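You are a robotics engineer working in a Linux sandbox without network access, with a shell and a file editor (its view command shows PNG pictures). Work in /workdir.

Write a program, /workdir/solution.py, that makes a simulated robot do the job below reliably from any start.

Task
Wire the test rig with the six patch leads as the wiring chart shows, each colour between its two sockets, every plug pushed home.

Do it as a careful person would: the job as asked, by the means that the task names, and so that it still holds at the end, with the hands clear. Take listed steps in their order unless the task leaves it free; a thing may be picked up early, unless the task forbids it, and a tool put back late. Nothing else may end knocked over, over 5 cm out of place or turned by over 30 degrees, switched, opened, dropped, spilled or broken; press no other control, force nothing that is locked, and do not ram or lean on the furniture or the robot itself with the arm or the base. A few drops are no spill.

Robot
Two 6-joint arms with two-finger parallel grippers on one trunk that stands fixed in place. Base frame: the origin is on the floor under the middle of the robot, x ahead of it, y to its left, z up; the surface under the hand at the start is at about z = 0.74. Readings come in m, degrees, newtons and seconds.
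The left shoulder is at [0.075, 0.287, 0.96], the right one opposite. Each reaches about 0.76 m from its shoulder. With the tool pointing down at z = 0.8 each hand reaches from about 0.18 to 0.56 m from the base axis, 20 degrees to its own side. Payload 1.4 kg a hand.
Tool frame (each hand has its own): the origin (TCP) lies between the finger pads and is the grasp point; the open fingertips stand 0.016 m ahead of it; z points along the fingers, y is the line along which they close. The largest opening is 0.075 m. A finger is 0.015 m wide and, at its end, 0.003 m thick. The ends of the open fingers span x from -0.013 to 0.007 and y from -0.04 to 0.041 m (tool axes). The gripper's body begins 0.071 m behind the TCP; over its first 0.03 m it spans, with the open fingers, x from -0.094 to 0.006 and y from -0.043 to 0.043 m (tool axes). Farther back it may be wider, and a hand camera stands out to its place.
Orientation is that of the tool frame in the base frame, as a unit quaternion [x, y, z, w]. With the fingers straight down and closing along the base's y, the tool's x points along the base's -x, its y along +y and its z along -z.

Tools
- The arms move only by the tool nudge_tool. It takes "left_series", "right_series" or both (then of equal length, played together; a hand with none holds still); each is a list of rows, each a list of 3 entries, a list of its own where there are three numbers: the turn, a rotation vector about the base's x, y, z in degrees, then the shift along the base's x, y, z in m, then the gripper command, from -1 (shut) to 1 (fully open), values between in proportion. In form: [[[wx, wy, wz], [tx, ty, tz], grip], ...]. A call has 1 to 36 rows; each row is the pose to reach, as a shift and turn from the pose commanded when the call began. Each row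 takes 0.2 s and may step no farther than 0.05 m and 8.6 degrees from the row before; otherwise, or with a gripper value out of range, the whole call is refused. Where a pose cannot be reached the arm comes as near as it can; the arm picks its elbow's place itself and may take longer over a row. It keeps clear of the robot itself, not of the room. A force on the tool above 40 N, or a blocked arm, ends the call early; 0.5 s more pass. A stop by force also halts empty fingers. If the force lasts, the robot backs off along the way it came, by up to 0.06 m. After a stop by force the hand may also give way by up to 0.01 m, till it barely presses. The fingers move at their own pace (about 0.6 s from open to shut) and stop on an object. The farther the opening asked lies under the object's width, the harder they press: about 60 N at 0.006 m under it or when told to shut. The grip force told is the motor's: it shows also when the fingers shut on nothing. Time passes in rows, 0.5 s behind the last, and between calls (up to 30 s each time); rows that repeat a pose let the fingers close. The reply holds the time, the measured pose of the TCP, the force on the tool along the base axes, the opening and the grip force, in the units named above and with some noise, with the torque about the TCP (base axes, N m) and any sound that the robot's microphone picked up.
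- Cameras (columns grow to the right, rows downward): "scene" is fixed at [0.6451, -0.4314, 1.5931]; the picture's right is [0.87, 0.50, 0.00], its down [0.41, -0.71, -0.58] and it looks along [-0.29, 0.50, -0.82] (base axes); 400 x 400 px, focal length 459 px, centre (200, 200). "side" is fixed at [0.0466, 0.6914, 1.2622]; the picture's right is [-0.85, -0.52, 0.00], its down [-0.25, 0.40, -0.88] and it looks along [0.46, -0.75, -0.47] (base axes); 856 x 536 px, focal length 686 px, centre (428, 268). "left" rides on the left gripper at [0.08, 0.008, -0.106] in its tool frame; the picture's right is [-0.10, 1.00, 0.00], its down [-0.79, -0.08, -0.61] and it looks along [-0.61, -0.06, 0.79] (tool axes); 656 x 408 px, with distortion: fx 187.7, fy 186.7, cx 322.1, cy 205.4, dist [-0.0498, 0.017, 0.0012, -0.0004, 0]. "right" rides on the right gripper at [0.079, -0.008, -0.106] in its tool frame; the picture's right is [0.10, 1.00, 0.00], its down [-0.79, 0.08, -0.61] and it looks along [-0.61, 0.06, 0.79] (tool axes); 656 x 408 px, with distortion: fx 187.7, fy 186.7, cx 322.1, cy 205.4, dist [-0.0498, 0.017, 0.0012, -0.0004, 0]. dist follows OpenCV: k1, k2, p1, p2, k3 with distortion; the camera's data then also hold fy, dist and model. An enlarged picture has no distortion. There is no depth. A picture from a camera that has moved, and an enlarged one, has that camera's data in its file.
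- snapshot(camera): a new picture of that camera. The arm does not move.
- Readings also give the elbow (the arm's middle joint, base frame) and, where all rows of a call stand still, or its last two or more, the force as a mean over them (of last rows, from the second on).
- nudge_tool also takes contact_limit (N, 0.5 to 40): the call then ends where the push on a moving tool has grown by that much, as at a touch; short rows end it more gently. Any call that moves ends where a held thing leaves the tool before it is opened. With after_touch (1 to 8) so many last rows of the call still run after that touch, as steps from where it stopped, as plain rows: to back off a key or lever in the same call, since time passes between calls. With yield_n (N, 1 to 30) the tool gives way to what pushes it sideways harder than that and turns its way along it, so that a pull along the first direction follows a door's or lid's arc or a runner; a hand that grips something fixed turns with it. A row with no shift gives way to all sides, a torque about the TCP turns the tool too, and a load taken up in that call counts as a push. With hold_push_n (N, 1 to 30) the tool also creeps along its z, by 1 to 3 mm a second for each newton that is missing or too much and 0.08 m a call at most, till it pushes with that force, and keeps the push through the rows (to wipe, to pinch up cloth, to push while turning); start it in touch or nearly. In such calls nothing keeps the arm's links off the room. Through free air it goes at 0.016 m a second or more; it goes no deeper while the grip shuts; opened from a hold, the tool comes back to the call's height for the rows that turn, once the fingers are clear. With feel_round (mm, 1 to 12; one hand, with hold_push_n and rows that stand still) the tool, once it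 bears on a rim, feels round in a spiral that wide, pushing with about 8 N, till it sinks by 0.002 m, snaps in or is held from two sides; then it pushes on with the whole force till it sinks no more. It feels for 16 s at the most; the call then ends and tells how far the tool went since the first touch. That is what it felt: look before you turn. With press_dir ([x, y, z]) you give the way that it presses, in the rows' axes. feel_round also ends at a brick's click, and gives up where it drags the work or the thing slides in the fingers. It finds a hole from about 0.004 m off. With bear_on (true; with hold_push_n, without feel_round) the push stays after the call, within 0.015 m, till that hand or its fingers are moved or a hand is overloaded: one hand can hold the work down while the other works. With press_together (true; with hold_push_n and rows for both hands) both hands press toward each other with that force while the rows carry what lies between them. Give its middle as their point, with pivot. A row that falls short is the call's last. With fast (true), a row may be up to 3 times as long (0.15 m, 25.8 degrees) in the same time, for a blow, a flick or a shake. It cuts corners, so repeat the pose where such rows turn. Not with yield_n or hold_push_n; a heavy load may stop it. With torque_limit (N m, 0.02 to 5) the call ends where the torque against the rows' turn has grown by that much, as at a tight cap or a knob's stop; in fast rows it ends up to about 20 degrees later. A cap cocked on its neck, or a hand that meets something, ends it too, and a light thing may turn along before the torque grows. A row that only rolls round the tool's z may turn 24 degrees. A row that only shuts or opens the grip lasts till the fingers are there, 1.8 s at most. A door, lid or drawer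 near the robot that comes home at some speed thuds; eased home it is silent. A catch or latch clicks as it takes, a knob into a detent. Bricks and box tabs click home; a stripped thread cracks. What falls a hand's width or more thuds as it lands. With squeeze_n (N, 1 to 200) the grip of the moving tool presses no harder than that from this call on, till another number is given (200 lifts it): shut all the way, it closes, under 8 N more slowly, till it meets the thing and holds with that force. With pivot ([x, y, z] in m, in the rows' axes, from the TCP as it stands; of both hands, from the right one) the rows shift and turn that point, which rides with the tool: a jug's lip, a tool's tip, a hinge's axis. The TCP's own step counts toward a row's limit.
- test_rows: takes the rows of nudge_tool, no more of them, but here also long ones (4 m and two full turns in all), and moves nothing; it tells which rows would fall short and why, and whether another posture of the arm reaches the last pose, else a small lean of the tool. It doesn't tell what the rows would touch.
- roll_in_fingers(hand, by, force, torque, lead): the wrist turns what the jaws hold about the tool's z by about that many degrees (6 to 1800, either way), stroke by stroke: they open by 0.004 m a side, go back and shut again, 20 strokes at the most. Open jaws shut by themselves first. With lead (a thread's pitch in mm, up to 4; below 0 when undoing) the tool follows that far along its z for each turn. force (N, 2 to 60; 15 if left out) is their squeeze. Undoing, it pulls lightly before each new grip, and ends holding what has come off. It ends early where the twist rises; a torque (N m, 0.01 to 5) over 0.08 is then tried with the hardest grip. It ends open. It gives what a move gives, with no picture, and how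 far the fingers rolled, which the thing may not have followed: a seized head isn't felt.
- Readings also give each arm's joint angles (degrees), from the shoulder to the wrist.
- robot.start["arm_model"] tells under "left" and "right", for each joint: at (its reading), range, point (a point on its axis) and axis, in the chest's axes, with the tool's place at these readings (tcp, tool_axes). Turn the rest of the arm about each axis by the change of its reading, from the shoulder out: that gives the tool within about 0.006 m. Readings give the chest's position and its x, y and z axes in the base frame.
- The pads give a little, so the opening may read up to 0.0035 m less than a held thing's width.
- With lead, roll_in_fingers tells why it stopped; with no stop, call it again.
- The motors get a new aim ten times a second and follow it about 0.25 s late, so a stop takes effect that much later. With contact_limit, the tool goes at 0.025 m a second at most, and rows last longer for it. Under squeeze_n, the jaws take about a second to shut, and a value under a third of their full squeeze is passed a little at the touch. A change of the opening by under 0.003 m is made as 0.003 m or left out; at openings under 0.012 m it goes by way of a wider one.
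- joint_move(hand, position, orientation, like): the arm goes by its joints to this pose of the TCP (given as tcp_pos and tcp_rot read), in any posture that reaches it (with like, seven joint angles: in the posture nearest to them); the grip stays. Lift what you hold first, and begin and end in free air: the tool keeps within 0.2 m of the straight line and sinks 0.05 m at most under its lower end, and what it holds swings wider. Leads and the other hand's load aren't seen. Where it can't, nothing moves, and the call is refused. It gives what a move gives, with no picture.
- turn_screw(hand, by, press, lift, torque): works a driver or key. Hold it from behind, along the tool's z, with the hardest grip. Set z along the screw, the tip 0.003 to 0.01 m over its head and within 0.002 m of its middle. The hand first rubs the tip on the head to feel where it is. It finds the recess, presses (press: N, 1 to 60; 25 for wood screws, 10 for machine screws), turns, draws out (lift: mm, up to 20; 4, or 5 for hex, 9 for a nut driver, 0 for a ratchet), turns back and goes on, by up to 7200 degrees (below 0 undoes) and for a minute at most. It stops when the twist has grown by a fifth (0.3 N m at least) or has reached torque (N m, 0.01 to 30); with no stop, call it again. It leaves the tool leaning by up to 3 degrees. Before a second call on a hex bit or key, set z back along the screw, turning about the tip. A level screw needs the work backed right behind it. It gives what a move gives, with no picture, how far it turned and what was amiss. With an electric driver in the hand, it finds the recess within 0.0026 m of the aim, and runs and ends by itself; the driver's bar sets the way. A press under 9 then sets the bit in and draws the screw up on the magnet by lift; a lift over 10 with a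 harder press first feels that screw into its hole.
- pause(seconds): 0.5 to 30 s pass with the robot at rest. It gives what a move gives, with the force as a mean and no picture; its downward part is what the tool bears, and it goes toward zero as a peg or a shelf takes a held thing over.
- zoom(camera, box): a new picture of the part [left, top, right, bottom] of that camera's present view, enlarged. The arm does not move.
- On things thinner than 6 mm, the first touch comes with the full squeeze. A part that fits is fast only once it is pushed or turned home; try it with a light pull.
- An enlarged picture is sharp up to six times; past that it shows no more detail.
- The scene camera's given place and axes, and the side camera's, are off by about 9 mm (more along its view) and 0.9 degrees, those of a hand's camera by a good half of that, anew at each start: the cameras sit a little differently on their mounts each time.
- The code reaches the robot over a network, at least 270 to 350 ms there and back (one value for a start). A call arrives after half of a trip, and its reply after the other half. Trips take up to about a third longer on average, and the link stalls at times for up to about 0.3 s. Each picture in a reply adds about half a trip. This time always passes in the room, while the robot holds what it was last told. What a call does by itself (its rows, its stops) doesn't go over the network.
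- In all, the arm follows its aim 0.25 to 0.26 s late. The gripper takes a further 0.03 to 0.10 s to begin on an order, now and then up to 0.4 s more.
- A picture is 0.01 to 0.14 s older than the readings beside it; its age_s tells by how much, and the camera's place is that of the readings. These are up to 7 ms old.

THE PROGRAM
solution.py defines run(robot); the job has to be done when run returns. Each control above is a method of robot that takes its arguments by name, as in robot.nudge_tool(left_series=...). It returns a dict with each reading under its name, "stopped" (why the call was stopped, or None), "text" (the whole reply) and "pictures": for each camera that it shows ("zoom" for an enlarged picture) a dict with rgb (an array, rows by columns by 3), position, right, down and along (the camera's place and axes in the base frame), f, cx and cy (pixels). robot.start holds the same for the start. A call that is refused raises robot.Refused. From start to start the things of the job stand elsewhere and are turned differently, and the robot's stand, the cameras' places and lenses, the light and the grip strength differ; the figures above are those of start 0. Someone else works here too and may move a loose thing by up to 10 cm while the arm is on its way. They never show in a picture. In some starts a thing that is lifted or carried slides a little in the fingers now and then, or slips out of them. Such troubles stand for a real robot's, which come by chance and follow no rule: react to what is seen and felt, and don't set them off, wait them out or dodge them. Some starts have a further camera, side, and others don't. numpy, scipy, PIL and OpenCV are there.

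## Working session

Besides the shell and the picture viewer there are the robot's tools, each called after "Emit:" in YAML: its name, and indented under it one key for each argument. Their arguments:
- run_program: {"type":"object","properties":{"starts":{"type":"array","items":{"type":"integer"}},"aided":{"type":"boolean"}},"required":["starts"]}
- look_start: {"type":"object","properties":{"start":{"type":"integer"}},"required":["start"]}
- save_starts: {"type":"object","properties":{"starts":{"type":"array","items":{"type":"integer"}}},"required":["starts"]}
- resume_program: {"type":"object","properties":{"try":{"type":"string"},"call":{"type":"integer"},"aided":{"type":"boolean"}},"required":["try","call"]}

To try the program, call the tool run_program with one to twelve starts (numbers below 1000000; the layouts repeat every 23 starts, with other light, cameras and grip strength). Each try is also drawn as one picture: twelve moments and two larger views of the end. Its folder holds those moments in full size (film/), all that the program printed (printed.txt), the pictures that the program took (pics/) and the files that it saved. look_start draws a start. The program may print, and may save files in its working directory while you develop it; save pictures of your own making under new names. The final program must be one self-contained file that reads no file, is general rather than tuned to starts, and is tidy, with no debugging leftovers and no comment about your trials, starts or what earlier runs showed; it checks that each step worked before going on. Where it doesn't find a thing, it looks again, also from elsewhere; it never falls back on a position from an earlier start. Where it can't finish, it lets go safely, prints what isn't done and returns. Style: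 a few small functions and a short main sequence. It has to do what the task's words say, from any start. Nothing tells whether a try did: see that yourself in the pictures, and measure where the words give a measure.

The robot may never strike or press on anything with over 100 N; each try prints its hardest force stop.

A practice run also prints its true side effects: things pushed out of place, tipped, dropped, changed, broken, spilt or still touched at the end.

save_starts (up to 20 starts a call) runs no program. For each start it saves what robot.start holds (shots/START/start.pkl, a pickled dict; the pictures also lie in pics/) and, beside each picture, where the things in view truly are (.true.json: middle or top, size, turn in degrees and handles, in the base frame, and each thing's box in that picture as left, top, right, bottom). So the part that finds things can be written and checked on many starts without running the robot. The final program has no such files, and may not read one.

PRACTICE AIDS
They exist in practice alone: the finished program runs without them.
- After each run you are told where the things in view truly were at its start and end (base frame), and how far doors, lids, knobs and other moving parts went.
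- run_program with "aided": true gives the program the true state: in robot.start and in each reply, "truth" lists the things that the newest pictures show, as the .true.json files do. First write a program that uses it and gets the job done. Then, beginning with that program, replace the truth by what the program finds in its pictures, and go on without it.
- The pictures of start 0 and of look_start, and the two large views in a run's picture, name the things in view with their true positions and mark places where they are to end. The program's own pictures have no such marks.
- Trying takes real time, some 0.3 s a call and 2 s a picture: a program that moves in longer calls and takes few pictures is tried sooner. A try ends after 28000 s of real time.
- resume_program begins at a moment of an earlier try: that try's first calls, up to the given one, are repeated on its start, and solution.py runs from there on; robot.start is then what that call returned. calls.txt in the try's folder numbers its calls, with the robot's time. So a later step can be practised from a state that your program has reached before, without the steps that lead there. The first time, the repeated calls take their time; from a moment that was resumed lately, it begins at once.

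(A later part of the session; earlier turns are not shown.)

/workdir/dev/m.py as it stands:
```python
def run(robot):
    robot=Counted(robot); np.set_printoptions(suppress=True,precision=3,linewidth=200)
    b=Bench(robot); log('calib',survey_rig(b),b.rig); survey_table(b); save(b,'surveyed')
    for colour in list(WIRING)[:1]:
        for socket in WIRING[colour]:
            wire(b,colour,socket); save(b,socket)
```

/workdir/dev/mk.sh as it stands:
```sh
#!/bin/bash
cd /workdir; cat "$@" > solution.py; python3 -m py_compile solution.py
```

View /workdir/v/a.png

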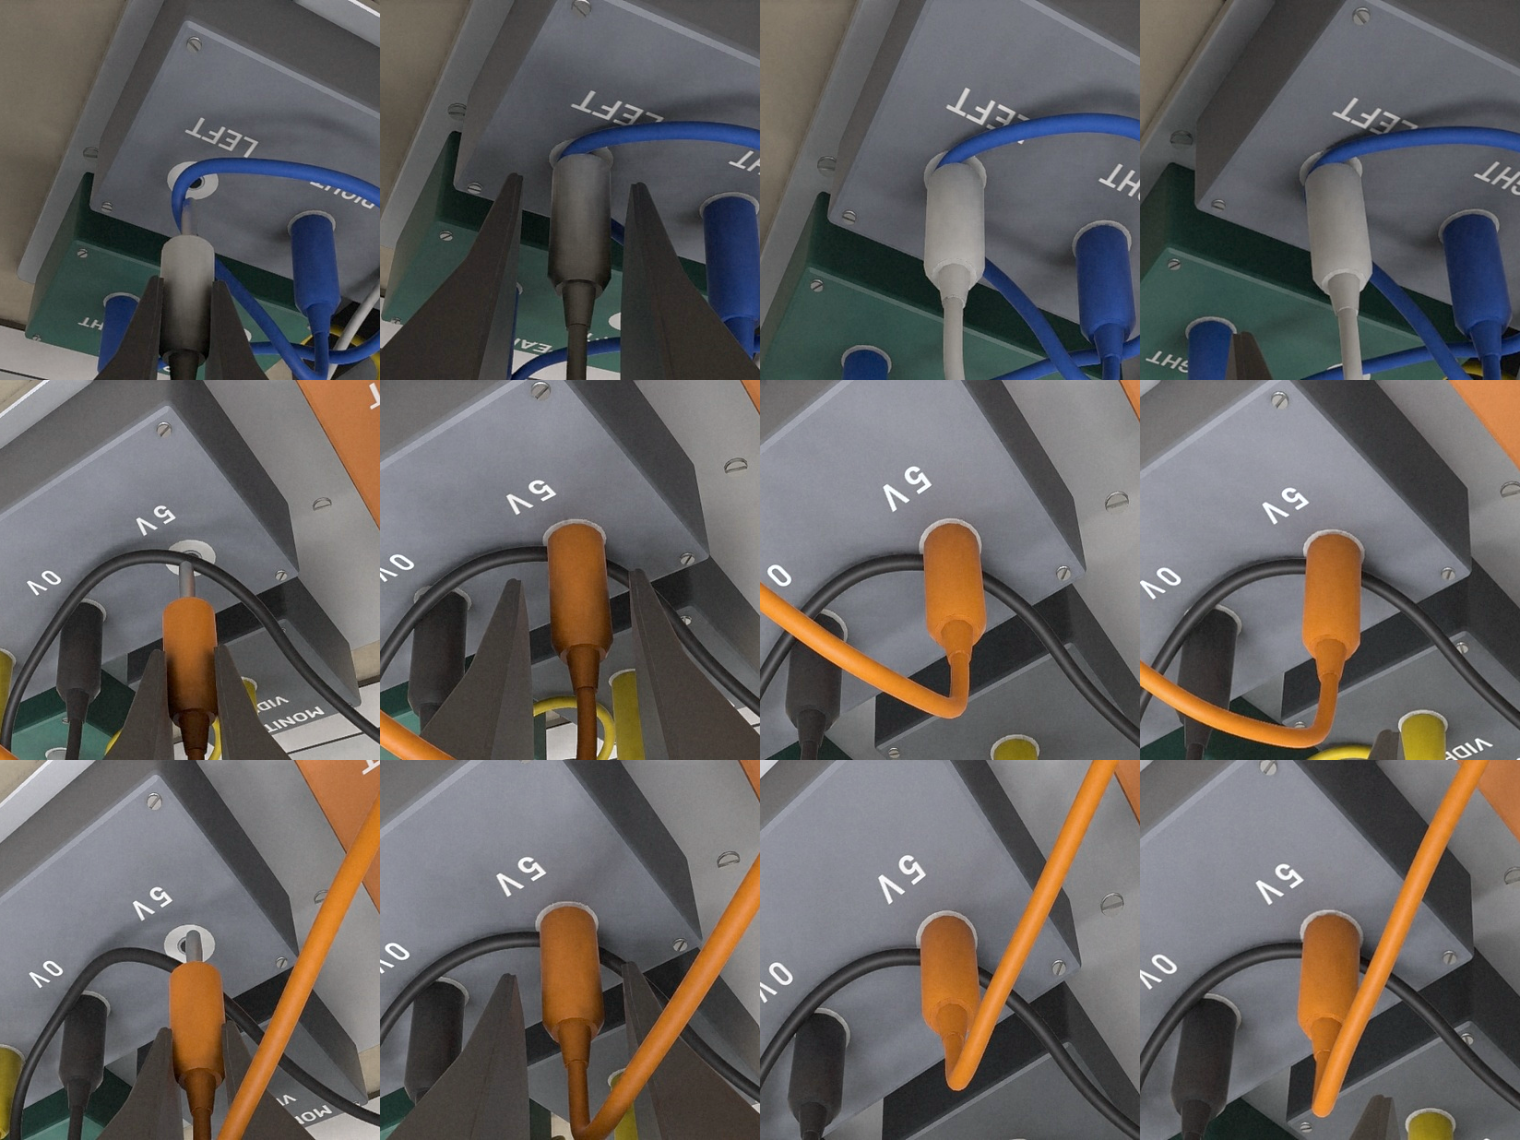

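```bash
cd /workdir && cat dev/r.sh && wc -l dev/p*.py && cat dev/p1.py
```

```text
#!/bin/bash
# r.sh - : whole job with logs;  r.sh RUN/state_N.pkl 'python statements' : resume from a state (b = bench)
cd /workdir; S=$1; shift
cat > /tmp/m.py <<EOT


whole = run
def run(robot):
    import traceback
    robot=Counted(robot); np.set_printoptions(suppress=True,precision=3,linewidth=200,legacy='1.25')
    try:
        if '$S'=='-': whole(robot)
        else:
            b=load(robot,'/workdir/runs/$S'); b.sounds=set(); b.__dict__.setdefault('tried',[])
            exec("""$*""",dict(globals(),b=b))
        r=robot.snapshot(camera='scene'); log('END',r.get('time'))
    except Exception as e:
        log(traceback.format_exc()); print('CRASH',repr(e)[:100])
    pickle.dump(PLAYS,open('plays.pkl','wb'))
EOT
dev/mk.sh dev/p1.py dev/p2.py dev/p3.py dev/p4.py dev/dbg.py /tmp/m.py
  590 dev/p1.py
  134 dev/p2.py
  471 dev/p3.py
  140 dev/p4.py
 1335 total
import functools
import itertools
import re

import cv2
import numpy as np
from scipy.optimize import least_squares
from scipy.spatial.transform import Rotation

X, Y, Z = np.eye(3)
SIDE = {"left": 1, "right": -1}
OTHER = {"left": "right", "right": "left"}

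# The arms: link lengths, the TCP as seen from the wrist, joint ranges and the joints' dead bands.
UPPER_ARM, FOREARM, WRIST, ELBOW_BEND = 0.264, 0.2523, 0.074, 13.77
LINKS = (0 * X, 0.02 * X, UPPER_ARM * Z, FOREARM * Z, WRIST * Z, 0 * X)
HINGES = (Z, Y, Y, Y, -X, Z)
TOOL = np.array([0.044, 0.0, 0.1663])
JOINT_MIN = np.array([-148, -88, 25, -88, -88, -118])
JOINT_MAX = np.array([148, 118, 168, 88, 88, 118])
DEAD_BAND = np.array([0.25, 0.68, 0.48, 0.45, 0.4, 0.35])
BACKLASH = np.array([0.15, 0.05, 0.01, 0.03, 0.05, 0.045])
GEAR_GIVE = np.array([0.0, 0.045, 0.04, 0.53, 0.87, 0.0])
MOTOR_GIVE = np.degrees(1 / np.array([80, 80, 80, 10, 10, 10]))

# The points of a hand and its wrist that can meet the trunk, and at two heights the x at which they do.
OUTER_POINTS = np.array([(0.09, 0.0, -0.115), (-0.08, 0.0, -0.085), (-0.04, 0.036, -0.085), (-0.04, -0.036, -0.085),
                         -TOOL, -TOOL - WRIST * Z, 0 * Z])
TRUNK_FRONT = ((0.87, 0.92), (0.175, 0.14))

# A hand: its openings; a finger's slanted edge (x) and thickness at places along the tool's z; and points
# on the fingers, the gripper's body and the camera.
FULL_OPENING, OPEN, SHUT = 0.075, 0.022, 0.0
FINGER = np.array([(0.0165, -0.003, 0.003), (0.0, -0.02, 0.006), (-0.02, -0.044, 0.015), (-0.055, -0.094, 0.034)])
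HAND_POINTS = np.array([(x, side * (OPEN / 2 + thick), z) for z, back, thick in [*FINGER, *(FINGER[1:] + FINGER[:-1]) / 2]
                        for x in (0.006, back / 2, back) for side in (1, -1)]
                       + [(x, y, z) for x, z in ((-0.094, -0.1), (0.06, -0.09), (0.11, -0.1)) for y in (-0.03, 0.03)])

# What is unknown of an arm, with its usual size: joint zeros (degrees), the shift (mm) and turn
# (degrees) of the camera on its mount, and the shift and tilt of the arm's base.
ERROR_SPREAD = np.array([1.5, 0.6, 0.6, 1.5, 2.0, 1.5] + [4.0] * 3 + [0.35] * 3 + [0.7, 2.0, 0.7] + [0.4, 1.0, 0.01])

# The rig: its sockets in the plane of the box tops, x away from the robot and y to the left.
SOCKETS = {
    "supply +": (0.064, 0.178), "supply -": (0.064, 0.142), "monitor video": (0.064, 0.056),
    "speaker left": (0.064, -0.030), "speaker right": (0.064, -0.074),
    "ammeter in": (0.0, 0.178), "ammeter out": (0.0, 0.142), "5 V": (0.0, 0.078), "0 V": (0.0, 0.039),
    "video": (0.0, 0.0), "right": (0.0, -0.039), "left": (0.0, -0.078),
}
SOCKET_POINTS = np.array([(x, y, 0.0) for x, y in SOCKETS.values()])
RIG_MIDDLE = np.array([0.032, 0.05, 0.0])
RIG_HEIGHT, RIG_HALF, CHART_FOOT, STANDING_PLUG = 0.036, np.array([0.075, 0.15, 0.0]), 0.15, 0.046
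TABLE_GUESS = 0.74
GREY_PATCH = np.array([[(x, y, 0.0) for y in (-0.058, -0.02, 0.02, 0.058)] for x in (-0.006, 0.0, 0.006, 0.012)])
GREY_PATCH_COLOUR = np.array([0.53, 0.54, 0.58])


# ---------------------------------------------------------------- geometry

def dot(a, b):
    return np.sum(a * b, axis=-1)


def distance(a, b):
    return np.linalg.norm(a - b, axis=-1)


def unit(v):
    return np.asarray(v, float) / np.linalg.norm(v, axis=-1, keepdims=True)


def heading(degrees):
    return np.multiply.outer(np.cos(np.radians(degrees)), X) + np.multiply.outer(np.sin(np.radians(degrees)), Y)


def turn(degrees):
    return Rotation.from_rotvec(degrees, degrees=True).as_matrix()


def turn_between(start, end):
    return Rotation.from_matrix(end @ start.T).as_rotvec(degrees=True)


def axes(x, z):
    return np.stack([x, np.cross(z, x), z], axis=-1)


def leaning(yaw, lean):
    """Tool axes with the camera's side toward yaw, the fingers tipped from straight down toward it by lean."""
    c, s = np.cos(np.radians(lean))[..., None], np.sin(np.radians(lean))[..., None]
    return axes(c * heading(yaw) + s * Z, s * heading(yaw) - c * Z)


def arm_base(hand):
    return np.array([0.06, 0.3 * SIDE[hand], 0.96])


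def inverse_kinematics(hand, place, rot):
    wrist, along, across = place - rot @ TOOL - arm_base(hand), rot[..., 2], rot[..., 0]
    swing = np.arctan2(wrist[..., 1], wrist[..., 0])
    out, side = heading(np.degrees(swing)), heading(np.degrees(swing) + 90)
    pitch = np.arctan2(dot(along, out), -along[..., 2]) - np.pi / 2
    u, v = dot(wrist, out) - 0.02 - WRIST * np.cos(pitch), wrist[..., 2] - WRIST * np.sin(pitch)
    bend = np.arccos(np.clip((u * u + v * v - UPPER_ARM ** 2 - FOREARM ** 2) / (2 * UPPER_ARM * FOREARM), -1, 1))
    rise = np.arctan2(v, u) + np.arctan2(FOREARM * np.sin(bend), UPPER_ARM + FOREARM * np.cos(bend))
    unrolled = np.sin(pitch)[..., None] * out - np.cos(pitch)[..., None] * Z
    roll = np.arctan2(dot(np.cross(unrolled, across), along), dot(unrolled, across))
    angles = [swing, np.pi / 2 - rise, bend, rise - bend - pitch, np.arcsin(dot(along, side).clip(-1, 1)), roll]
    return np.degrees(np.stack(angles, -1)) + [0, 0, ELBOW_BEND, -ELBOW_BEND, 0, 0]


def chain(hand, joints):
    """The tool's place and axes, and each joint's place and axis, for one or many sets of joint angles."""
    angles = joints - np.array([0, 0, ELBOW_BEND, -ELBOW_BEND, 0, 0])
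    place, rot, points, hinges = arm_base(hand) + 0 * angles[..., :3], np.eye(3), [], []
    for j, (link, hinge) in enumerate(zip(LINKS, HINGES)):
        place = place + rot @ link
        rot = rot @ turn(angles[..., j, None] * hinge)
        points.append(place)
        hinges.append(rot @ hinge)
    return place + rot @ TOOL, rot, np.stack(points, -2), np.stack(hinges, -2)


def forward_kinematics(hand, joints):
    return chain(hand, joints)[:2]


def levers(hand, joints, point, force):
    """The torque about each joint of a force at a point."""
    points, hinges = chain(hand, joints)[2:]
    return dot(np.cross(point[..., None, :] - points, force), hinges)


def sag(hand, joints):
    """How far each joint gives under the arm's own weight, beyond what it reads."""
    place, rot, points, hinges = chain(hand, joints)
    masses = ((1.3, points[..., 1:3, :].mean(axis=-2), 1), (1.0, points[..., 2:4, :].mean(axis=-2), 2),
              (0.45, points[..., 3, :], 2), (0.4, points[..., 4, :], 3), (0.9, place + rot @ [-0.04, 0.0, -0.09], 5))
    return GEAR_GIVE * sum(dot(np.cross(middle[..., None, :] - points, -9.8 * mass * Z), hinges) * (np.arange(6) <= last)
                           for mass, middle, last in masses)


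def joint_margin(hand, place, rot):
    joints = inverse_kinematics(hand, place, rot)
    return np.minimum(joints - JOINT_MIN, JOINT_MAX - joints).min(axis=-1)


def choices(*ranges):
    """All combinations of the ranges' values, as one array for each range."""
    return [each.ravel() for each in np.meshgrid(*ranges)]


def carried(points, place, rot):
    """Points given in the tool's axes, in the base frame, for one or many poses of the tool."""
    return place[..., None, :] + points @ np.swapaxes(rot, -1, -2)


class View:
    """A picture with the place and axes of the camera that took it."""

    def __init__(self, picture, place=None, rot=None):
        self.picture, self.rgb, self.focal, self.fingers = picture, picture["rgb"], picture["f"], []
        self.centre = np.array([picture["cx"], picture["cy"]]) - 0.5
        self.place = np.asarray(picture["position"]) if place is None else place
        self.rot = np.column_stack([picture["right"], picture["down"], picture["along"]]) if rot is None else rot

    def pixels(self, points):
        local = (points - self.place) @ self.rot
        return self.centre + self.focal * local[..., :2] / np.maximum(local[..., 2:], 1e-3)

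    def relative(self, place, rot):
        """This view in the axes of a tool at this pose."""
        view = View(self.picture, (self.place - place) @ rot, rot.T @ self.rot)
        view.fingers = self.fingers
        return view

    def at_level(self, points, level):
        """Where the lines of sight through the points reach this height."""
        rays = points - self.place
        return self.place + rays * (level - self.place[2]) / rays[..., 2:]

    def sample(self, image, points, beyond=np.nan):
        at = self.pixels(points).astype(np.float32)
        return cv2.remap(image, at[..., 0], at[..., 1], cv2.INTER_LINEAR, borderValue=(beyond,) * 3)


def grid(middle, half_x, half_y, step, rot=np.eye(3)):
    xs, ys = (np.arange(-round(h / step), round(h / step) + 1) * step for h in (half_x, half_y))
    return middle + xs[:, None, None] * rot[:, 0] + ys[None, :, None] * rot[:, 1]


# ---------------------------------------------------------------- finding the rig

def ring_match(view, points, step):
    """How much the picture looks like a socket's white ring at each point of a level grid."""
    radius = np.linalg.norm(grid(np.zeros(3), 0.009, 0.009, step), axis=2)
    ring = cv2.GaussianBlur(((radius > 0.0032) & (radius < 0.007)).astype(np.float32), (0, 0), 0.7)
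    grey = view.sample(view.rgb, points, 0).min(axis=2).astype(np.float32)
    return np.pad(cv2.matchTemplate(grey, ring, cv2.TM_CCOEFF_NORMED), len(ring) // 2)


def match_pattern(found):
    """Pairs (socket, found ring) of the largest set of rings that lies like the rig's sockets."""
    rings, sockets, best = found @ [1, 1j, 0], SOCKET_POINTS @ [1, 1j, 0], []
    for i, j in itertools.combinations(range(len(sockets)), 2):
        if abs(sockets[j] - sockets[i]) < 0.1:
            continue
        scale = (rings[None] - rings[:, None]) / (sockets[j] - sockets[i])
        for a, b in np.argwhere(abs(scale - 1) < 0.45):
            gaps = abs((rings[a] + scale[a, b] * (sockets - sockets[i]))[:, None] - rings)
            pairs = [(k, gap.argmin()) for k, gap in enumerate(gaps) if gap.min() < 0.007]
            best = max(best, pairs, key=len)
    return best


def resect(view, points, pixels):
    """The view moved to where it shows the points at these pixels."""
    def moved(change):
        return View(view.picture, view.place + change[:3], turn(change[3:] * 100) @ view.rot)
    return moved(least_squares(lambda change: (moved(change).pixels(points) - pixels).ravel(), np.zeros(6),
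                               loss="soft_l1", f_scale=0.1).x)


def ring_middle(view, near, rot=np.eye(3)):
    """The exact middle of the socket's ring near this point, and how well it matches."""
    step = 0.00025
    points = grid(near, 0.013, 0.013, step, rot)
    match = ring_match(view, points, step)
    i, j = np.clip(np.unravel_index(match.argmax(), match.shape), 1, len(match) - 2)
    shift = [0.5 * (a - c) / min(a + c - 2 * b, -1e-6) for a, b, c in (match[i - 1:i + 2, j], match[i, j - 1:j + 2])]
    return points[i, j] + step * rot[:, :2] @ shift, match[i, j]


def view_in_rig(view, near):
    """The view with its place and axes in the rig's own frame, or None if too few sockets show."""
    points = grid(near, 0.2, 0.32, 0.001)
    match = ring_match(view, points, 0.001)
    found = points[(match == cv2.dilate(match, np.ones((11, 11)))) & (match > 0.6)]
    pairs = match_pattern(found)
    if len(pairs) < 8:
        return None
    sockets, rings = SOCKET_POINTS[[k for k, _ in pairs]], found[[k for _, k in pairs]]
    inside = View(view.picture, view.place - rings.mean(axis=0) + sockets.mean(axis=0), view.rot)
    inside = resect(inside, sockets, view.pixels(rings))
    middles, matches = map(np.array, zip(*(ring_middle(inside, socket) for socket in sockets)))
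    clear = matches > 0.87
    if clear.sum() < 6 or np.ptp(sockets[clear, 0]) == 0:
        return None
    return resect(inside, sockets[clear], inside.pixels(middles[clear]))


# ---------------------------------------------------------------- the robot

class Arm:
    """One arm: what was last commanded and read, and the errors between its readings and its true pose."""

    def __init__(self, name, start):
        self.name, self.lens = name, start["pictures"][name]
        self.reading, self.slack, self.errors = None, np.zeros(6), np.zeros(len(ERROR_SPREAD))
        self.casts, self.plug = [], None
        self.read(start)
        self.command, self.opening = self.reading, self.width
        place, rot = forward_kinematics(name, self.reading)
        camera = View(self.lens)
        self.mount = rot.T @ (camera.place - place), rot.T @ camera.rot

    def read(self, reply):
        rot = Rotation.from_quat(reply[self.name + "_tcp_rot"]).as_matrix()
        reading = inverse_kinematics(self.name, np.array(reply[self.name + "_tcp_pos"]), rot)
        if self.reading is not None:
            self.slack = np.clip(self.slack + (reading - self.reading) / BACKLASH.clip(0.1), -1, 1)
        self.reading, self.width = reading, reply[self.name + "_grip_width"]

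    def loaded(self, reading):
        return reading + sag(self.name, reading) - BACKLASH * self.slack

    def tool(self, joints, errors):
        place, rot = forward_kinematics(self.name, joints + errors[:6])
        base, tilt = arm_base(self.name), turn(errors[15:])
        return base + errors[12:15] / 1000 + (place - base) @ tilt.T, tilt @ rot

    def camera(self, joints, errors):
        place, rot = self.tool(joints, errors)
        return place + rot @ (self.mount[0] + errors[6:9] / 1000), rot @ turn(errors[9:12]) @ self.mount[1]

    def pose(self):
        return self.tool(self.loaded(self.reading), self.errors)

    def pose_at(self, readings):
        return self.tool(readings + sag(self.name, readings), self.errors)

    def joints_for(self, place, rot):
        """The readings at which the tool truly has this pose."""
        base, tilt = arm_base(self.name), turn(self.errors[15:])
        joints = inverse_kinematics(self.name, base + (place - base - self.errors[12:15] / 1000) @ tilt, tilt.T @ rot)
        return joints - self.errors[:6] - sag(self.name, joints - self.errors[:6])

    def margin(self, place, rot):
        """How many degrees the joints are from their ends, or the hand from the trunk, at this pose."""
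        joints = inverse_kinematics(self.name, place, rot) - self.errors[:6]
< truncated lines 328-332 >
..., count, detour=0 * Z):
        """Poses along a line to this pose, bulging by the detour, with the wrist turning as its joints allow."""
        parts = 1 - np.linspace(1, 0, count + 1)[1:, None] ** 1.35
        start, bulge = self.pose()[0], np.minimum(1, 4 * np.minimum(parts, 1 - parts))
        rots = self.pose_at(self.reading + parts * (self.joints_for(place, rot) - self.reading))[1]
        return start + parts * (place - start) + bulge * detour, rots

    def commands(self, places, rots):
        """Joint commands for these poses that lead the joints by as much as their friction holds them back."""
        band, way = DEAD_BAND + BACKLASH, self.joints_for(places, rots)
        at = self.reading - BACKLASH * self.slack
        lead = np.clip(self.command - at, -1.5 * band, 1.5 * band)
        strain, limits, path = self.command - at - lead, (np.minimum(lead, -band), np.maximum(lead, band)), []
        for k, joints in enumerate(way):
            lead, at = np.clip(lead + 5 * (joints - at), *limits), joints
            path.append(joints + lead + strain * max(0, 1 - 2 * (k + 1) / len(way)))
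        return path

    def finger_parts(self):
        """The corners of blocks that make up the fingers."""
        inner = self.width / 2 - 0.0003
        return carried(np.array([[(x, side * y, z) for z, back, thick in FINGER[k:k + 2] for x in (0.006, back)
                                  for y in (inner, inner + thick)] for side in (1, -1) for k in range(3)]), *self.pose())

    def view(self, picture):
        """The picture with the camera's true pose; the camera's given pose serves as a new reading."""
        camera = View(picture)
        rot = camera.rot @ self.mount[1].T
        self.reading = inverse_kinematics(self.name, camera.place - rot @ self.mount[0], rot)
        return View(picture, *self.camera(self.loaded(self.reading), self.errors))

    def holds(self):
        """Whether the fingers are shut on a plug's body."""
        return self.opening == SHUT and 0.008 < self.width < 0.0135

    def row(self, joints, opening):
        (start, start_rot), (place, rot) = (forward_kinematics(self.name, q) for q in (self.command, joints))
        return [turn_between(start_rot, rot).tolist(), (place - start).tolist(), 2 * opening / FULL_OPENING - 1]

    def allowed(self, path):
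        joints = np.array([self.command] + path)
        places, rots = forward_kinematics(self.name, joints)
        turns = np.degrees(Rotation.from_matrix(rots[1:] @ np.swapaxes(rots[:-1], 1, 2)).magnitude())
        return distance(places[1:], places[:-1]).max() < 0.048 and turns.max() < 8.4 and abs(np.diff(joints, axis=0)).max() < 14


class Bench:
    """The robot at the bench: moves, pictures, and the rig's place."""

    def __init__(self, robot):
        self.robot, self.reply, self.sounds = robot, robot.start, set()
        self.arms = {name: Arm(name, robot.start) for name in SIDE}
        self.sightings, self.rig, self.wired, self.lying = [], None, {}, {}
        self.tried, self.setbacks, self.dice = [], 0, np.random.default_rng(0)

    def variety(self, count=None):
        """Something to add to the costs of choices, so that after a setback they come out differently."""
        return 0.15 * min(self.setbacks, 3) * self.dice.random(count)

    def play(self, paths):
        """Runs the arms through lists of joint commands of equal length; tells whether they got through."""
        count = len(next(iter(paths.values())))
        for first in range(0, count, 36):
            parts = {self.arms[name]: path[first:first + 36] for name, path in paths.items()}
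            series = {arm.name + "_series": [arm.row(q, arm.opening) for q in part] for arm, part in parts.items()}
            before = {arm: (arm.command, arm.reading) for arm in parts}  #D
            done = self.call(self.robot.nudge_tool, **series)
            for arm, part in parts.items(): PLAYS.append((arm.name, *before[arm], np.array(part), arm.reading, self.reply[arm.name + "_force"], self.reply[arm.name + "_ft_torque"], bool(notes(self.reply))))  #D
            for arm, part in parts.items():
                arm.command = part[-1]
            if not done:
                for name in paths:
                    self.rest(name)
                return False
        return True

    def call(self, tool, **arguments):
        """Uses one of the robot's tools and takes in its readings; tells whether it did all that was asked."""
        try:
            self.reply = tool(**arguments)
        except self.robot.Refused as e:  #D
            log('REFUSED', e); return False  #D
        except self.robot.Refused:
            return False
        self.sounds.update(re.findall(r"\b(?:snap|pop)\b", self.reply["text"]))
        if notes(self.reply) or self.reply["stopped"]: log("NOTE", self.reply["time"], self.reply["stopped"], notes(self.reply))  #D
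        for arm in self.arms.values():
            arm.read(self.reply)
        return not self.reply["stopped"] and "out of reach" not in self.reply["text"]

    def heard(self, sound):
        """Whether this sound came since it was last asked for: a plug snaps home and pops out."""
        came = sound in self.sounds
        self.sounds.discard(sound)
        return came

    def rest(self, name):
        """Commands an arm to stay where it is, so that its command is known again."""
        arm = self.arms[name]
        arm.command = arm.reading
        self.call(self.robot.joint_move, hand=name, position=self.reply[name + "_tcp_pos"],
                  orientation=self.reply[name + "_tcp_rot"])

    def follow(self, routes, least=2):
        """Runs the arms along routes, which give a wanted number of poses, in at least so many rows."""
        for count in range(least, 100):
            paths = {name: self.arms[name].commands(*route(count)) for name, route in routes.items()}
            if all(self.arms[name].allowed(path) for name, path in paths.items()):
                return self.play(paths)
        log("NO ROUTE")  #D
        return False

    def move(self, name, pose, step=0.03):
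        """Takes a hand straight to a pose."""
        arm = self.arms[name]
        return self.follow({name: functools.partial(arm.route, *pose)}, int(distance(arm.pose()[0], pose[0]) / step) + 2)

    def shift(self, name, offset, step=0.03):
        place, rot = self.arms[name].pose()
        return self.move(name, (place + offset, rot), step)

    def settle(self, name, pose, within=0.0015):
        """Moves a hand to a pose and corrects it till it is there; tells how far off it stays."""
        for _ in range(3):
            self.move(name, pose, 0.012)
            error = distance(*(carried(0.025 * Z, *each) for each in (pose, self.arms[name].pose())))
            if error < within:
                break
        return error

    def travel(self, **goals):
        """Takes the named hands to their poses by ways that keep clear of the things on the bench."""
        def cost(arm, route):
            poses = route(14)
            return (np.mean(np.maximum(0.07 - self.clearance(*poses), 0) ** 2) * 100
                    + max(3 - arm.margin(*poses).min(), 0) + 0.03 * np.linalg.norm(route.keywords["detour"]))

        return self.follow({name: min((functools.partial(self.arms[name].route, *goal, detour=up * Z - back * X)
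                                       for up in (0, 0.03, 0.06, 0.1) for back in (0, 0.04, 0.08, -0.04)),
                                      key=functools.partial(cost, self.arms[name]))
                            for name, goal in goals.items()})

    def bring(self, name, pose):
        """Takes a hand to a pose, with the other one out of its way."""
        other = OTHER[name]
        if distance(self.arms[other].pose()[0], parked(other)[0]) > 0.03:
            self.travel(**{other: parked(other)})
        return self.travel(**{name: pose})

    def strain(self, name, places, rots, margin=12, gap=0.03):
        """0 for poses with this margin at the joints and this gap round the hand; 1 or more for those with none."""
        return (np.maximum(1 - self.arms[name].margin(places, rots) / margin, 0) ** 2
                + np.maximum(1 - self.clearance(places, rots) / gap, 0) ** 2)

    def clearance(self, places, rots):
        """How far a hand at these poses stays from the boxes, the standing plugs, the chart and the table."""
        points = self.to_rig(carried(HAND_POINTS, places, rots))
        height = points[..., 2] + RIG_HEIGHT
        beside = np.maximum(abs(points - RIG_MIDDLE) - RIG_HALF, 0) * [1, 1, 0]
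        gaps = [height + 0.02, CHART_FOOT + 0.25 * height - points[..., 0],
                np.linalg.norm(beside + points.clip(0) * Z, axis=-1)]
        for socket in self.wired:
            gaps.append(distance(points, [*SOCKETS[socket], 0] + points.clip(0, STANDING_PLUG) * Z) - 0.007)
        return np.min(gaps, axis=(0, -1))

    def grip(self, name, opening):
        arm = self.arms[name]
        arm.opening = opening
        self.play({name: [arm.command] * 2})
        return arm.width

    def look(self, name, point, half):
        """An enlarged picture from a hand's camera, reaching this far to each side of the point."""
        arm = self.arms[name]
        whole = View(arm.lens, *arm.camera(arm.loaded(arm.reading), arm.errors))
        size = np.array(whole.rgb.shape[1::-1])
        reach = np.clip(whole.focal * half / max((point - whole.place) @ whole.rot[:, 2], 0.05), 34, size[1] / 2)
        middle = np.clip(whole.pixels(point), reach, size - reach)
        box = np.round([*(middle - reach), *(middle + reach)]).astype(int).tolist()
        picture = self.robot.zoom(camera=name, box=box)["pictures"]["zoom"]
        if arm.casts:
            picture["rgb"] = (picture["rgb"] / np.median(arm.casts, axis=0)).astype(np.float32)
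        view = arm.view(picture)
        view.fingers = [cv2.convexHull(view.pixels(corners).round().astype(np.int32))
                        for each in self.arms.values() for corners in each.finger_parts()
                        if ((corners - view.place) @ view.rot[:, 2]).min() > 0.02]
        return view

    def from_rig(self, points):
        return points @ turn(self.rig[3] * Z).T + self.rig[:3]

    def to_rig(self, points):
        return (points - self.rig[:3]) @ turn(self.rig[3] * Z)

    def socket(self, name):
        return self.from_rig(np.array([*SOCKETS[name], 0.0]))

    def on_table(self, point):
        """The point at the height of a lying plug's axis."""
        return np.array([point[0], point[1], self.rig[2] - RIG_HEIGHT + PLUG_RADIUS])

    def sight_rig(self, name, near, half):
        view = view_in_rig(self.look(name, near, half), near)
        if view is None:
            return False
        arm = self.arms[name]
        joints = arm.loaded(arm.reading)
        self.sightings.append((arm, joints, view.place, view.rot))
        grey = np.median(view.sample(view.rgb, GREY_PATCH, 0), axis=(0, 1)) / GREY_PATCH_COLOUR
        arm.casts.append(grey / grey[1] * (np.median(arm.casts, axis=0) if arm.casts else 1))
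        if self.rig is None:
            place, rot = arm.camera(joints, arm.errors)
            yaw = turn_between(view.rot, rot)[2]
            self.rig = np.r_[place - rot @ view.rot.T @ view.place, yaw]
        return True

    def calibrate(self):
        """Fits the rig's place and both arms' errors to all sightings of the rig."""
        seen = {arm: [np.array(column) for column in zip(*(s[1:] for s in self.sightings if s[0] is arm))]
                for arm in self.arms.values()}

        def misfit(values):
            rig_rot, parts = turn(values[3] * Z), []
            for (arm, columns), errors in zip(seen.items(), values[4:].reshape(2, -1)):
                parts.append(errors / ERROR_SPREAD)
                if columns:
                    joints, seen_place, seen_rot = columns
                    place, rot = arm.camera(joints, errors)
                    gap = place + 0.13 * rot[..., 2] - (seen_place + 0.13 * seen_rot[..., 2]) @ rig_rot.T - values[:3]
                    twist = Rotation.from_matrix(rot @ np.swapaxes(rig_rot @ seen_rot, 1, 2)).as_rotvec(degrees=True)
                    parts += [np.arcsinh(gap.ravel() / 0.0008) * 2, np.arcsinh(twist.ravel() / 0.14) * 2]
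            return np.concatenate(parts + [[(values[2] - TABLE_GUESS - RIG_HEIGHT) / 0.002]])

        fit = least_squares(misfit, np.concatenate([self.rig] + [arm.errors for arm in seen]), method="lm")
        self.rig = fit.x[:4]
        for arm, errors in zip(seen, fit.x[4:].reshape(2, -1)):
            arm.errors = errors
        log('calib', np.sqrt(np.mean(fit.fun ** 2)), self.rig, [len(arm.casts) for arm in seen])  #D


def parked(name):
    return np.array([0.3, 0.32 * SIDE[name], 0.98]), leaning(180, 0)


def looking_at(point, rot, away):
    """The tool's pose that has the point in its camera's view, clear of the fingers."""
    return point - rot @ (np.array([0.08, 0.0, -0.106]) + away * unit([-0.25, 0.0, 0.97])), rot


def survey_poses(arm, point, count):
    """Poses that see the point from postures as unlike each other as can be."""
    poses = []
    for yaw, lean, tilt, away in itertools.product(range(0, 360, 15), range(-45, 31, 15), (-22, 0, 22), (0.24, 0.31)):
        place, rot = looking_at(point, leaning(yaw, lean) @ turn(tilt * X), away)
        corners = carried(HAND_POINTS, place, rot)
        if joint_margin(arm.name, place, rot) > 6 and corners[:, 2].min() > 0.85 and corners[:, 0].max() < point[0] + 0.1:
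            poses.append((place, rot))
    joints, chosen = np.array([arm.joints_for(*pose) for pose in poses]), [arm.reading]
    for _ in range(count):
        gaps = np.linalg.norm((joints[:, None] - chosen) * [1.5, 1, 1, 1, 1, 0.6], axis=2)
        chosen.append(joints[gaps.min(axis=1).argmax()])
    chosen = sorted(chosen[1:], key=lambda q: q[5] * SIDE[arm.name])
    return [arm.pose_at(q) for q in chosen]


def survey_rig(bench):
    """Finds the rig and looks at it from all sides with each hand to learn the arms' errors; tells whether it did."""
    guess = np.array([0.48, 0.03, TABLE_GUESS + RIG_HEIGHT])
    for name, side in SIDE.items():
        arm, near = bench.arms[name], guess if bench.rig is None else bench.from_rig(RIG_MIDDLE)
        arm.opening = SHUT
        bench.move(OTHER[name], parked(OTHER[name]), 0.04)
        for offset in (0 * Z, 0.06 * X, -0.06 * X, 0.1 * Y, -0.1 * Y):
            bench.move(name, looking_at(near + offset, leaning(180 - side * 20, -20), 0.34), 0.04)
            if bench.sight_rig(name, near + offset, 0.22):
                break
        else:
            return False
        near = bench.from_rig(RIG_MIDDLE)
        for count in (7, 12):
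            if len(arm.casts) < 5:
                for pose in survey_poses(arm, near, count):
                    bench.move(name, pose, 0.04)
                    bench.sight_rig(name, near, 0.14)
    bench.calibrate()
    return True
```

```bash
cd /workdir && cat dev/p2.py
```

```text
# ---------------------------------------------------------------- seeing plugs

# A plug: its pin, and its radius at distances behind the body's front, up to where the cable leaves it.
PIN_LENGTH, PLUG_RADIUS, BODY_LENGTH = 0.016, 0.0059, 0.03
PROFILE = np.array([[0.0, PLUG_RADIUS], [0.027, PLUG_RADIUS], [0.031, 0.0033], [0.037, 0.0022], [0.046, 0.002]])

# Places (mm behind the body's front and beside its axis) that tell a plug's rear from its front, with their weights.
TAIL = np.array([(33, 0, 0.2), (36, 0, 0.2), (40, 0, 0.2), (45, 0, 0.2), (49, 0, 0.2), (36, 5, -0.15), (36, -5, -0.15),
                 (-5, 0, -0.15), (-10, 0, -0.15), (-19, 0, -0.2), (-23, 0, -0.2)]) * [0.001, 0.001, 1]

# The leads' colours: for hue (degrees), saturation and brightness (as a share of the table's), the values at
# which a pixel begins to count, counts fully, still counts fully, and counts no more.
ANY, LIT = (-1000, -999, 999, 1000), (0.17, 0.33, 9, 10)
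COLOURS = {
    "red": ((-30, -20, 8, 16), (0.4, 0.65, 2, 3), LIT),
    "orange": ((12, 18, 34, 40), (0.5, 0.78, 2, 3), LIT),
    "yellow": ((36, 42, 64, 72), (0.4, 0.7, 2, 3), LIT),
    "blue": ((195, 208, 245, 255), (0.35, 0.6, 2, 3), LIT),
    "white": (ANY, (-2, -1, 0.09, 0.2), (0.55, 1.0, 9, 10)),
    "black": (ANY, (-2, -1, 0.5, 0.8), (-2, -1, 0.33, 0.72)),
}
TABLE_COLOUR = ((25, 0.13, 70), (50, 0.35, 300))


def blurred_hsv(view):
    return cv2.cvtColor(cv2.GaussianBlur(np.float32(view.rgb), (0, 0), 0.8), cv2.COLOR_RGB2HSV)


def likeness(view, colour):
    """From 0 to 1, how much each pixel has this lead's colour; unknown where a finger is in the way."""
    hsv = blurred_hsv(view)
    table = np.median(np.r_[hsv[cv2.inRange(hsv, *TABLE_COLOUR) > 0, 2], [150] * 2000])
    channels = (hsv[..., 0] + 60) % 360 - 60, hsv[..., 1], hsv[..., 2] / table
    seen = np.float32(np.min([np.interp(c, ends, (0, 1, 1, 0)) for c, ends in zip(channels, COLOURS[colour])], axis=0))
    for finger in view.fingers:
        cv2.fillConvexPoly(seen, finger, np.nan)
    return seen


def plug_match(coloured, crowded, degrees, step):
    """At each point of a picture from above, how much it looks like a plug's middle with the pin toward this heading."""
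    points = grid(np.zeros(3), 0.04, 0.04, step)
    behind, aside = BODY_LENGTH / 2 - points @ heading(degrees), abs(points @ heading(degrees + 90))
    near = (behind > -0.024) & (behind < PROFILE[-1, 0]) & (aside < PLUG_RADIUS + 0.005)
    inside = (behind > 0) & (aside < np.interp(behind, *PROFILE.T) + 0.0003)
    shape = near * (inside - inside[near].mean()) / inside[near].std()
    mean, square, product, crowd = (cv2.filter2D(image, -1, np.float32(kernel / near.sum())) for image, kernel in (
        (coloured, near), (coloured ** 2, near), (coloured, shape), (crowded, near & ~inside)))
    return product / np.sqrt(square - mean * mean + 0.008) - crowd


def lying_plugs(view, colour, middle, half):
    """What looks like a plug lying on the table round this point, as (match, body's middle, pin's direction), best first."""
    step, angles = 0.0015, np.arange(0, 360, 10)
    points = grid(middle, half, half, step)
    seen = view.sample(likeness(view, colour), points)
    off_table = view.sample(np.float32(cv2.inRange(blurred_hsv(view), *TABLE_COLOUR) == 0), points)
    crowded = np.where(np.isnan(seen), 0.6, 0.25 * off_table)
    matches = np.array([plug_match(np.nan_to_num(seen), crowded, angle, step) for angle in angles])
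    best = matches.max(axis=0)
    peaks = np.argwhere((best == cv2.dilate(best, np.ones((13, 13)))) & (best > 0.5))
    return sorted(((best[i, j], points[i, j], heading(angles[matches[:, i, j].argmax()])) for i, j in peaks),
                  key=lambda found: -found[0])


def outline(fronts, ways, eye):
    """Points on the outline of a plug's body as seen from the eye, the last eight on its front, and their normals."""
    toward = unit(eye - fronts)
    aside, facing = unit(np.cross(ways, toward)), dot(ways, toward)[..., None]
    onward, outward = np.cross(toward, aside), -np.sign(facing) * np.cross(aside, ways)
    pairs = [(fronts - behind * ways + PLUG_RADIUS * side, side)
             for side in (aside, -aside) for behind in np.linspace(0.002, 0.025, 12)]
    pairs += [(fronts + PLUG_RADIUS * (np.cos(angle) * outward + np.sin(angle) * aside),
               unit(np.cos(angle) * onward + abs(facing) * np.sin(angle) * aside))
              for angle in np.radians([-50, -42, -34, -26, 26, 34, 42, 50])]
    return [np.stack(column, axis=-2) for column in zip(*pairs)]


def body_match(view, seen, fronts, ways):
    """For many guesses of a plug's pose, up to 1, how well the colour lies inside the outline and not outside."""
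    points, normals = outline(fronts, ways, view.place)
    inside, outside = (view.sample(seen, points + gap * normals) for gap in (-0.0013, 0.0013))
    match = np.nan_to_num(np.where(np.isnan(outside), np.minimum(2 * inside - 1, 0), 1.3 * inside - outside - 0.3))
    tail = view.sample(seen, fronts[:, None] - TAIL[:, :1] * ways[:, None] + TAIL[:, 1:2] * normals[:, :1])
    return 0.5 * match[:, :-8].mean(axis=1) + 0.25 * match[:, -8:].mean(axis=1) + 0.25 * np.nan_to_num(tail) @ TAIL[:, 2]


def edges(view, seen, points, normals, reach):
    """Planes through the camera and the colour's edge near each point, and how sharp each edge is."""
    offsets = np.arange(-reach - 0.0008, reach + 0.00081, 0.0001)
    rows = view.sample(seen, points[:, None] + offsets[:, None] * normals[:, None])
    drop = np.nan_to_num(np.lib.stride_tricks.sliding_window_view(rows, 17, axis=1) @ np.sign(np.arange(8, -9, -1)) / 8)
    found = points + offsets[8:-8][drop.argmax(axis=1), None] * normals
    rays = unit(found - view.place)
    return normals - rays * dot(normals, rays)[:, None], np.clip(3 * drop.max(axis=1) - 0.6, 0, 1)


def fit_plug(views, colour, fronts, ways, doubt, known):
    """The plug's front and direction that fit the views, how well it matches, and the share of its front's edge found.

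    It starts from the best of many guesses, each with its doubt; known(front, way) gives further misfits in mm."""
    seen = [likeness(view, colour) for view in views]

    def match(fronts, ways):
        return np.mean([body_match(view, image, fronts, ways) for view, image in zip(views, seen)], axis=0)

    best = np.argmax(match(fronts, ways) - doubt)
    front, way = fronts[best], ways[best]
    for reach in (0.0025, 0.0015, 0.001):
        found = [edges(view, image, *outline(front, way, view.place), reach) for view, image in zip(views, seen)]
        planes, sharp = map(np.array, zip(*found))

        def gaps(values):
            return 1000 * dot(planes, [outline(values[:3], unit(values[3:]), view.place)[0] - view.place for view in views])

        def misfit(values):
            return np.r_[(np.arcsinh(3 * gaps(values)) / 3 * sharp).ravel(), known(values[:3], unit(values[3:])),
                         20 * (values - np.r_[front, 0.03 * way])]

        values = least_squares(misfit, np.r_[front, 0.03 * way], method="lm", max_nfev=100).x
        front, way = values[:3], unit(values[3:])
    overlay(views, seen, front, way, colour)  #D
    return front, way, match(front[None], way[None])[0], ((abs(gaps(values)) < 0.6) & (sharp > 0.3))[:, -8:].mean()


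def rim_shown(view, colour, hole):
    """The share of a socket's near rim that shows as the thin white line round the foot of a plug that is home."""
    toward = np.degrees(np.arctan2(*(view.place - hole)[1::-1])) + np.arange(-84, 85, 12)
    middles, grey = grid(hole, 0.004, 0.004, 0.00025).reshape(-1, 1, 3), np.float32(view.rgb).min(axis=2)
    plug, rim, box = (view.sample(cv2.GaussianBlur(grey, (0, 0), 1), middles + radius * heading(toward), 0) + 10
                      for radius in (0.0052, 0.0065, 0.0079))
    return np.clip(10 * rim / np.maximum(box, plug * (colour != "white")) - 10.2, 0, 1).mean(axis=1).max()
```

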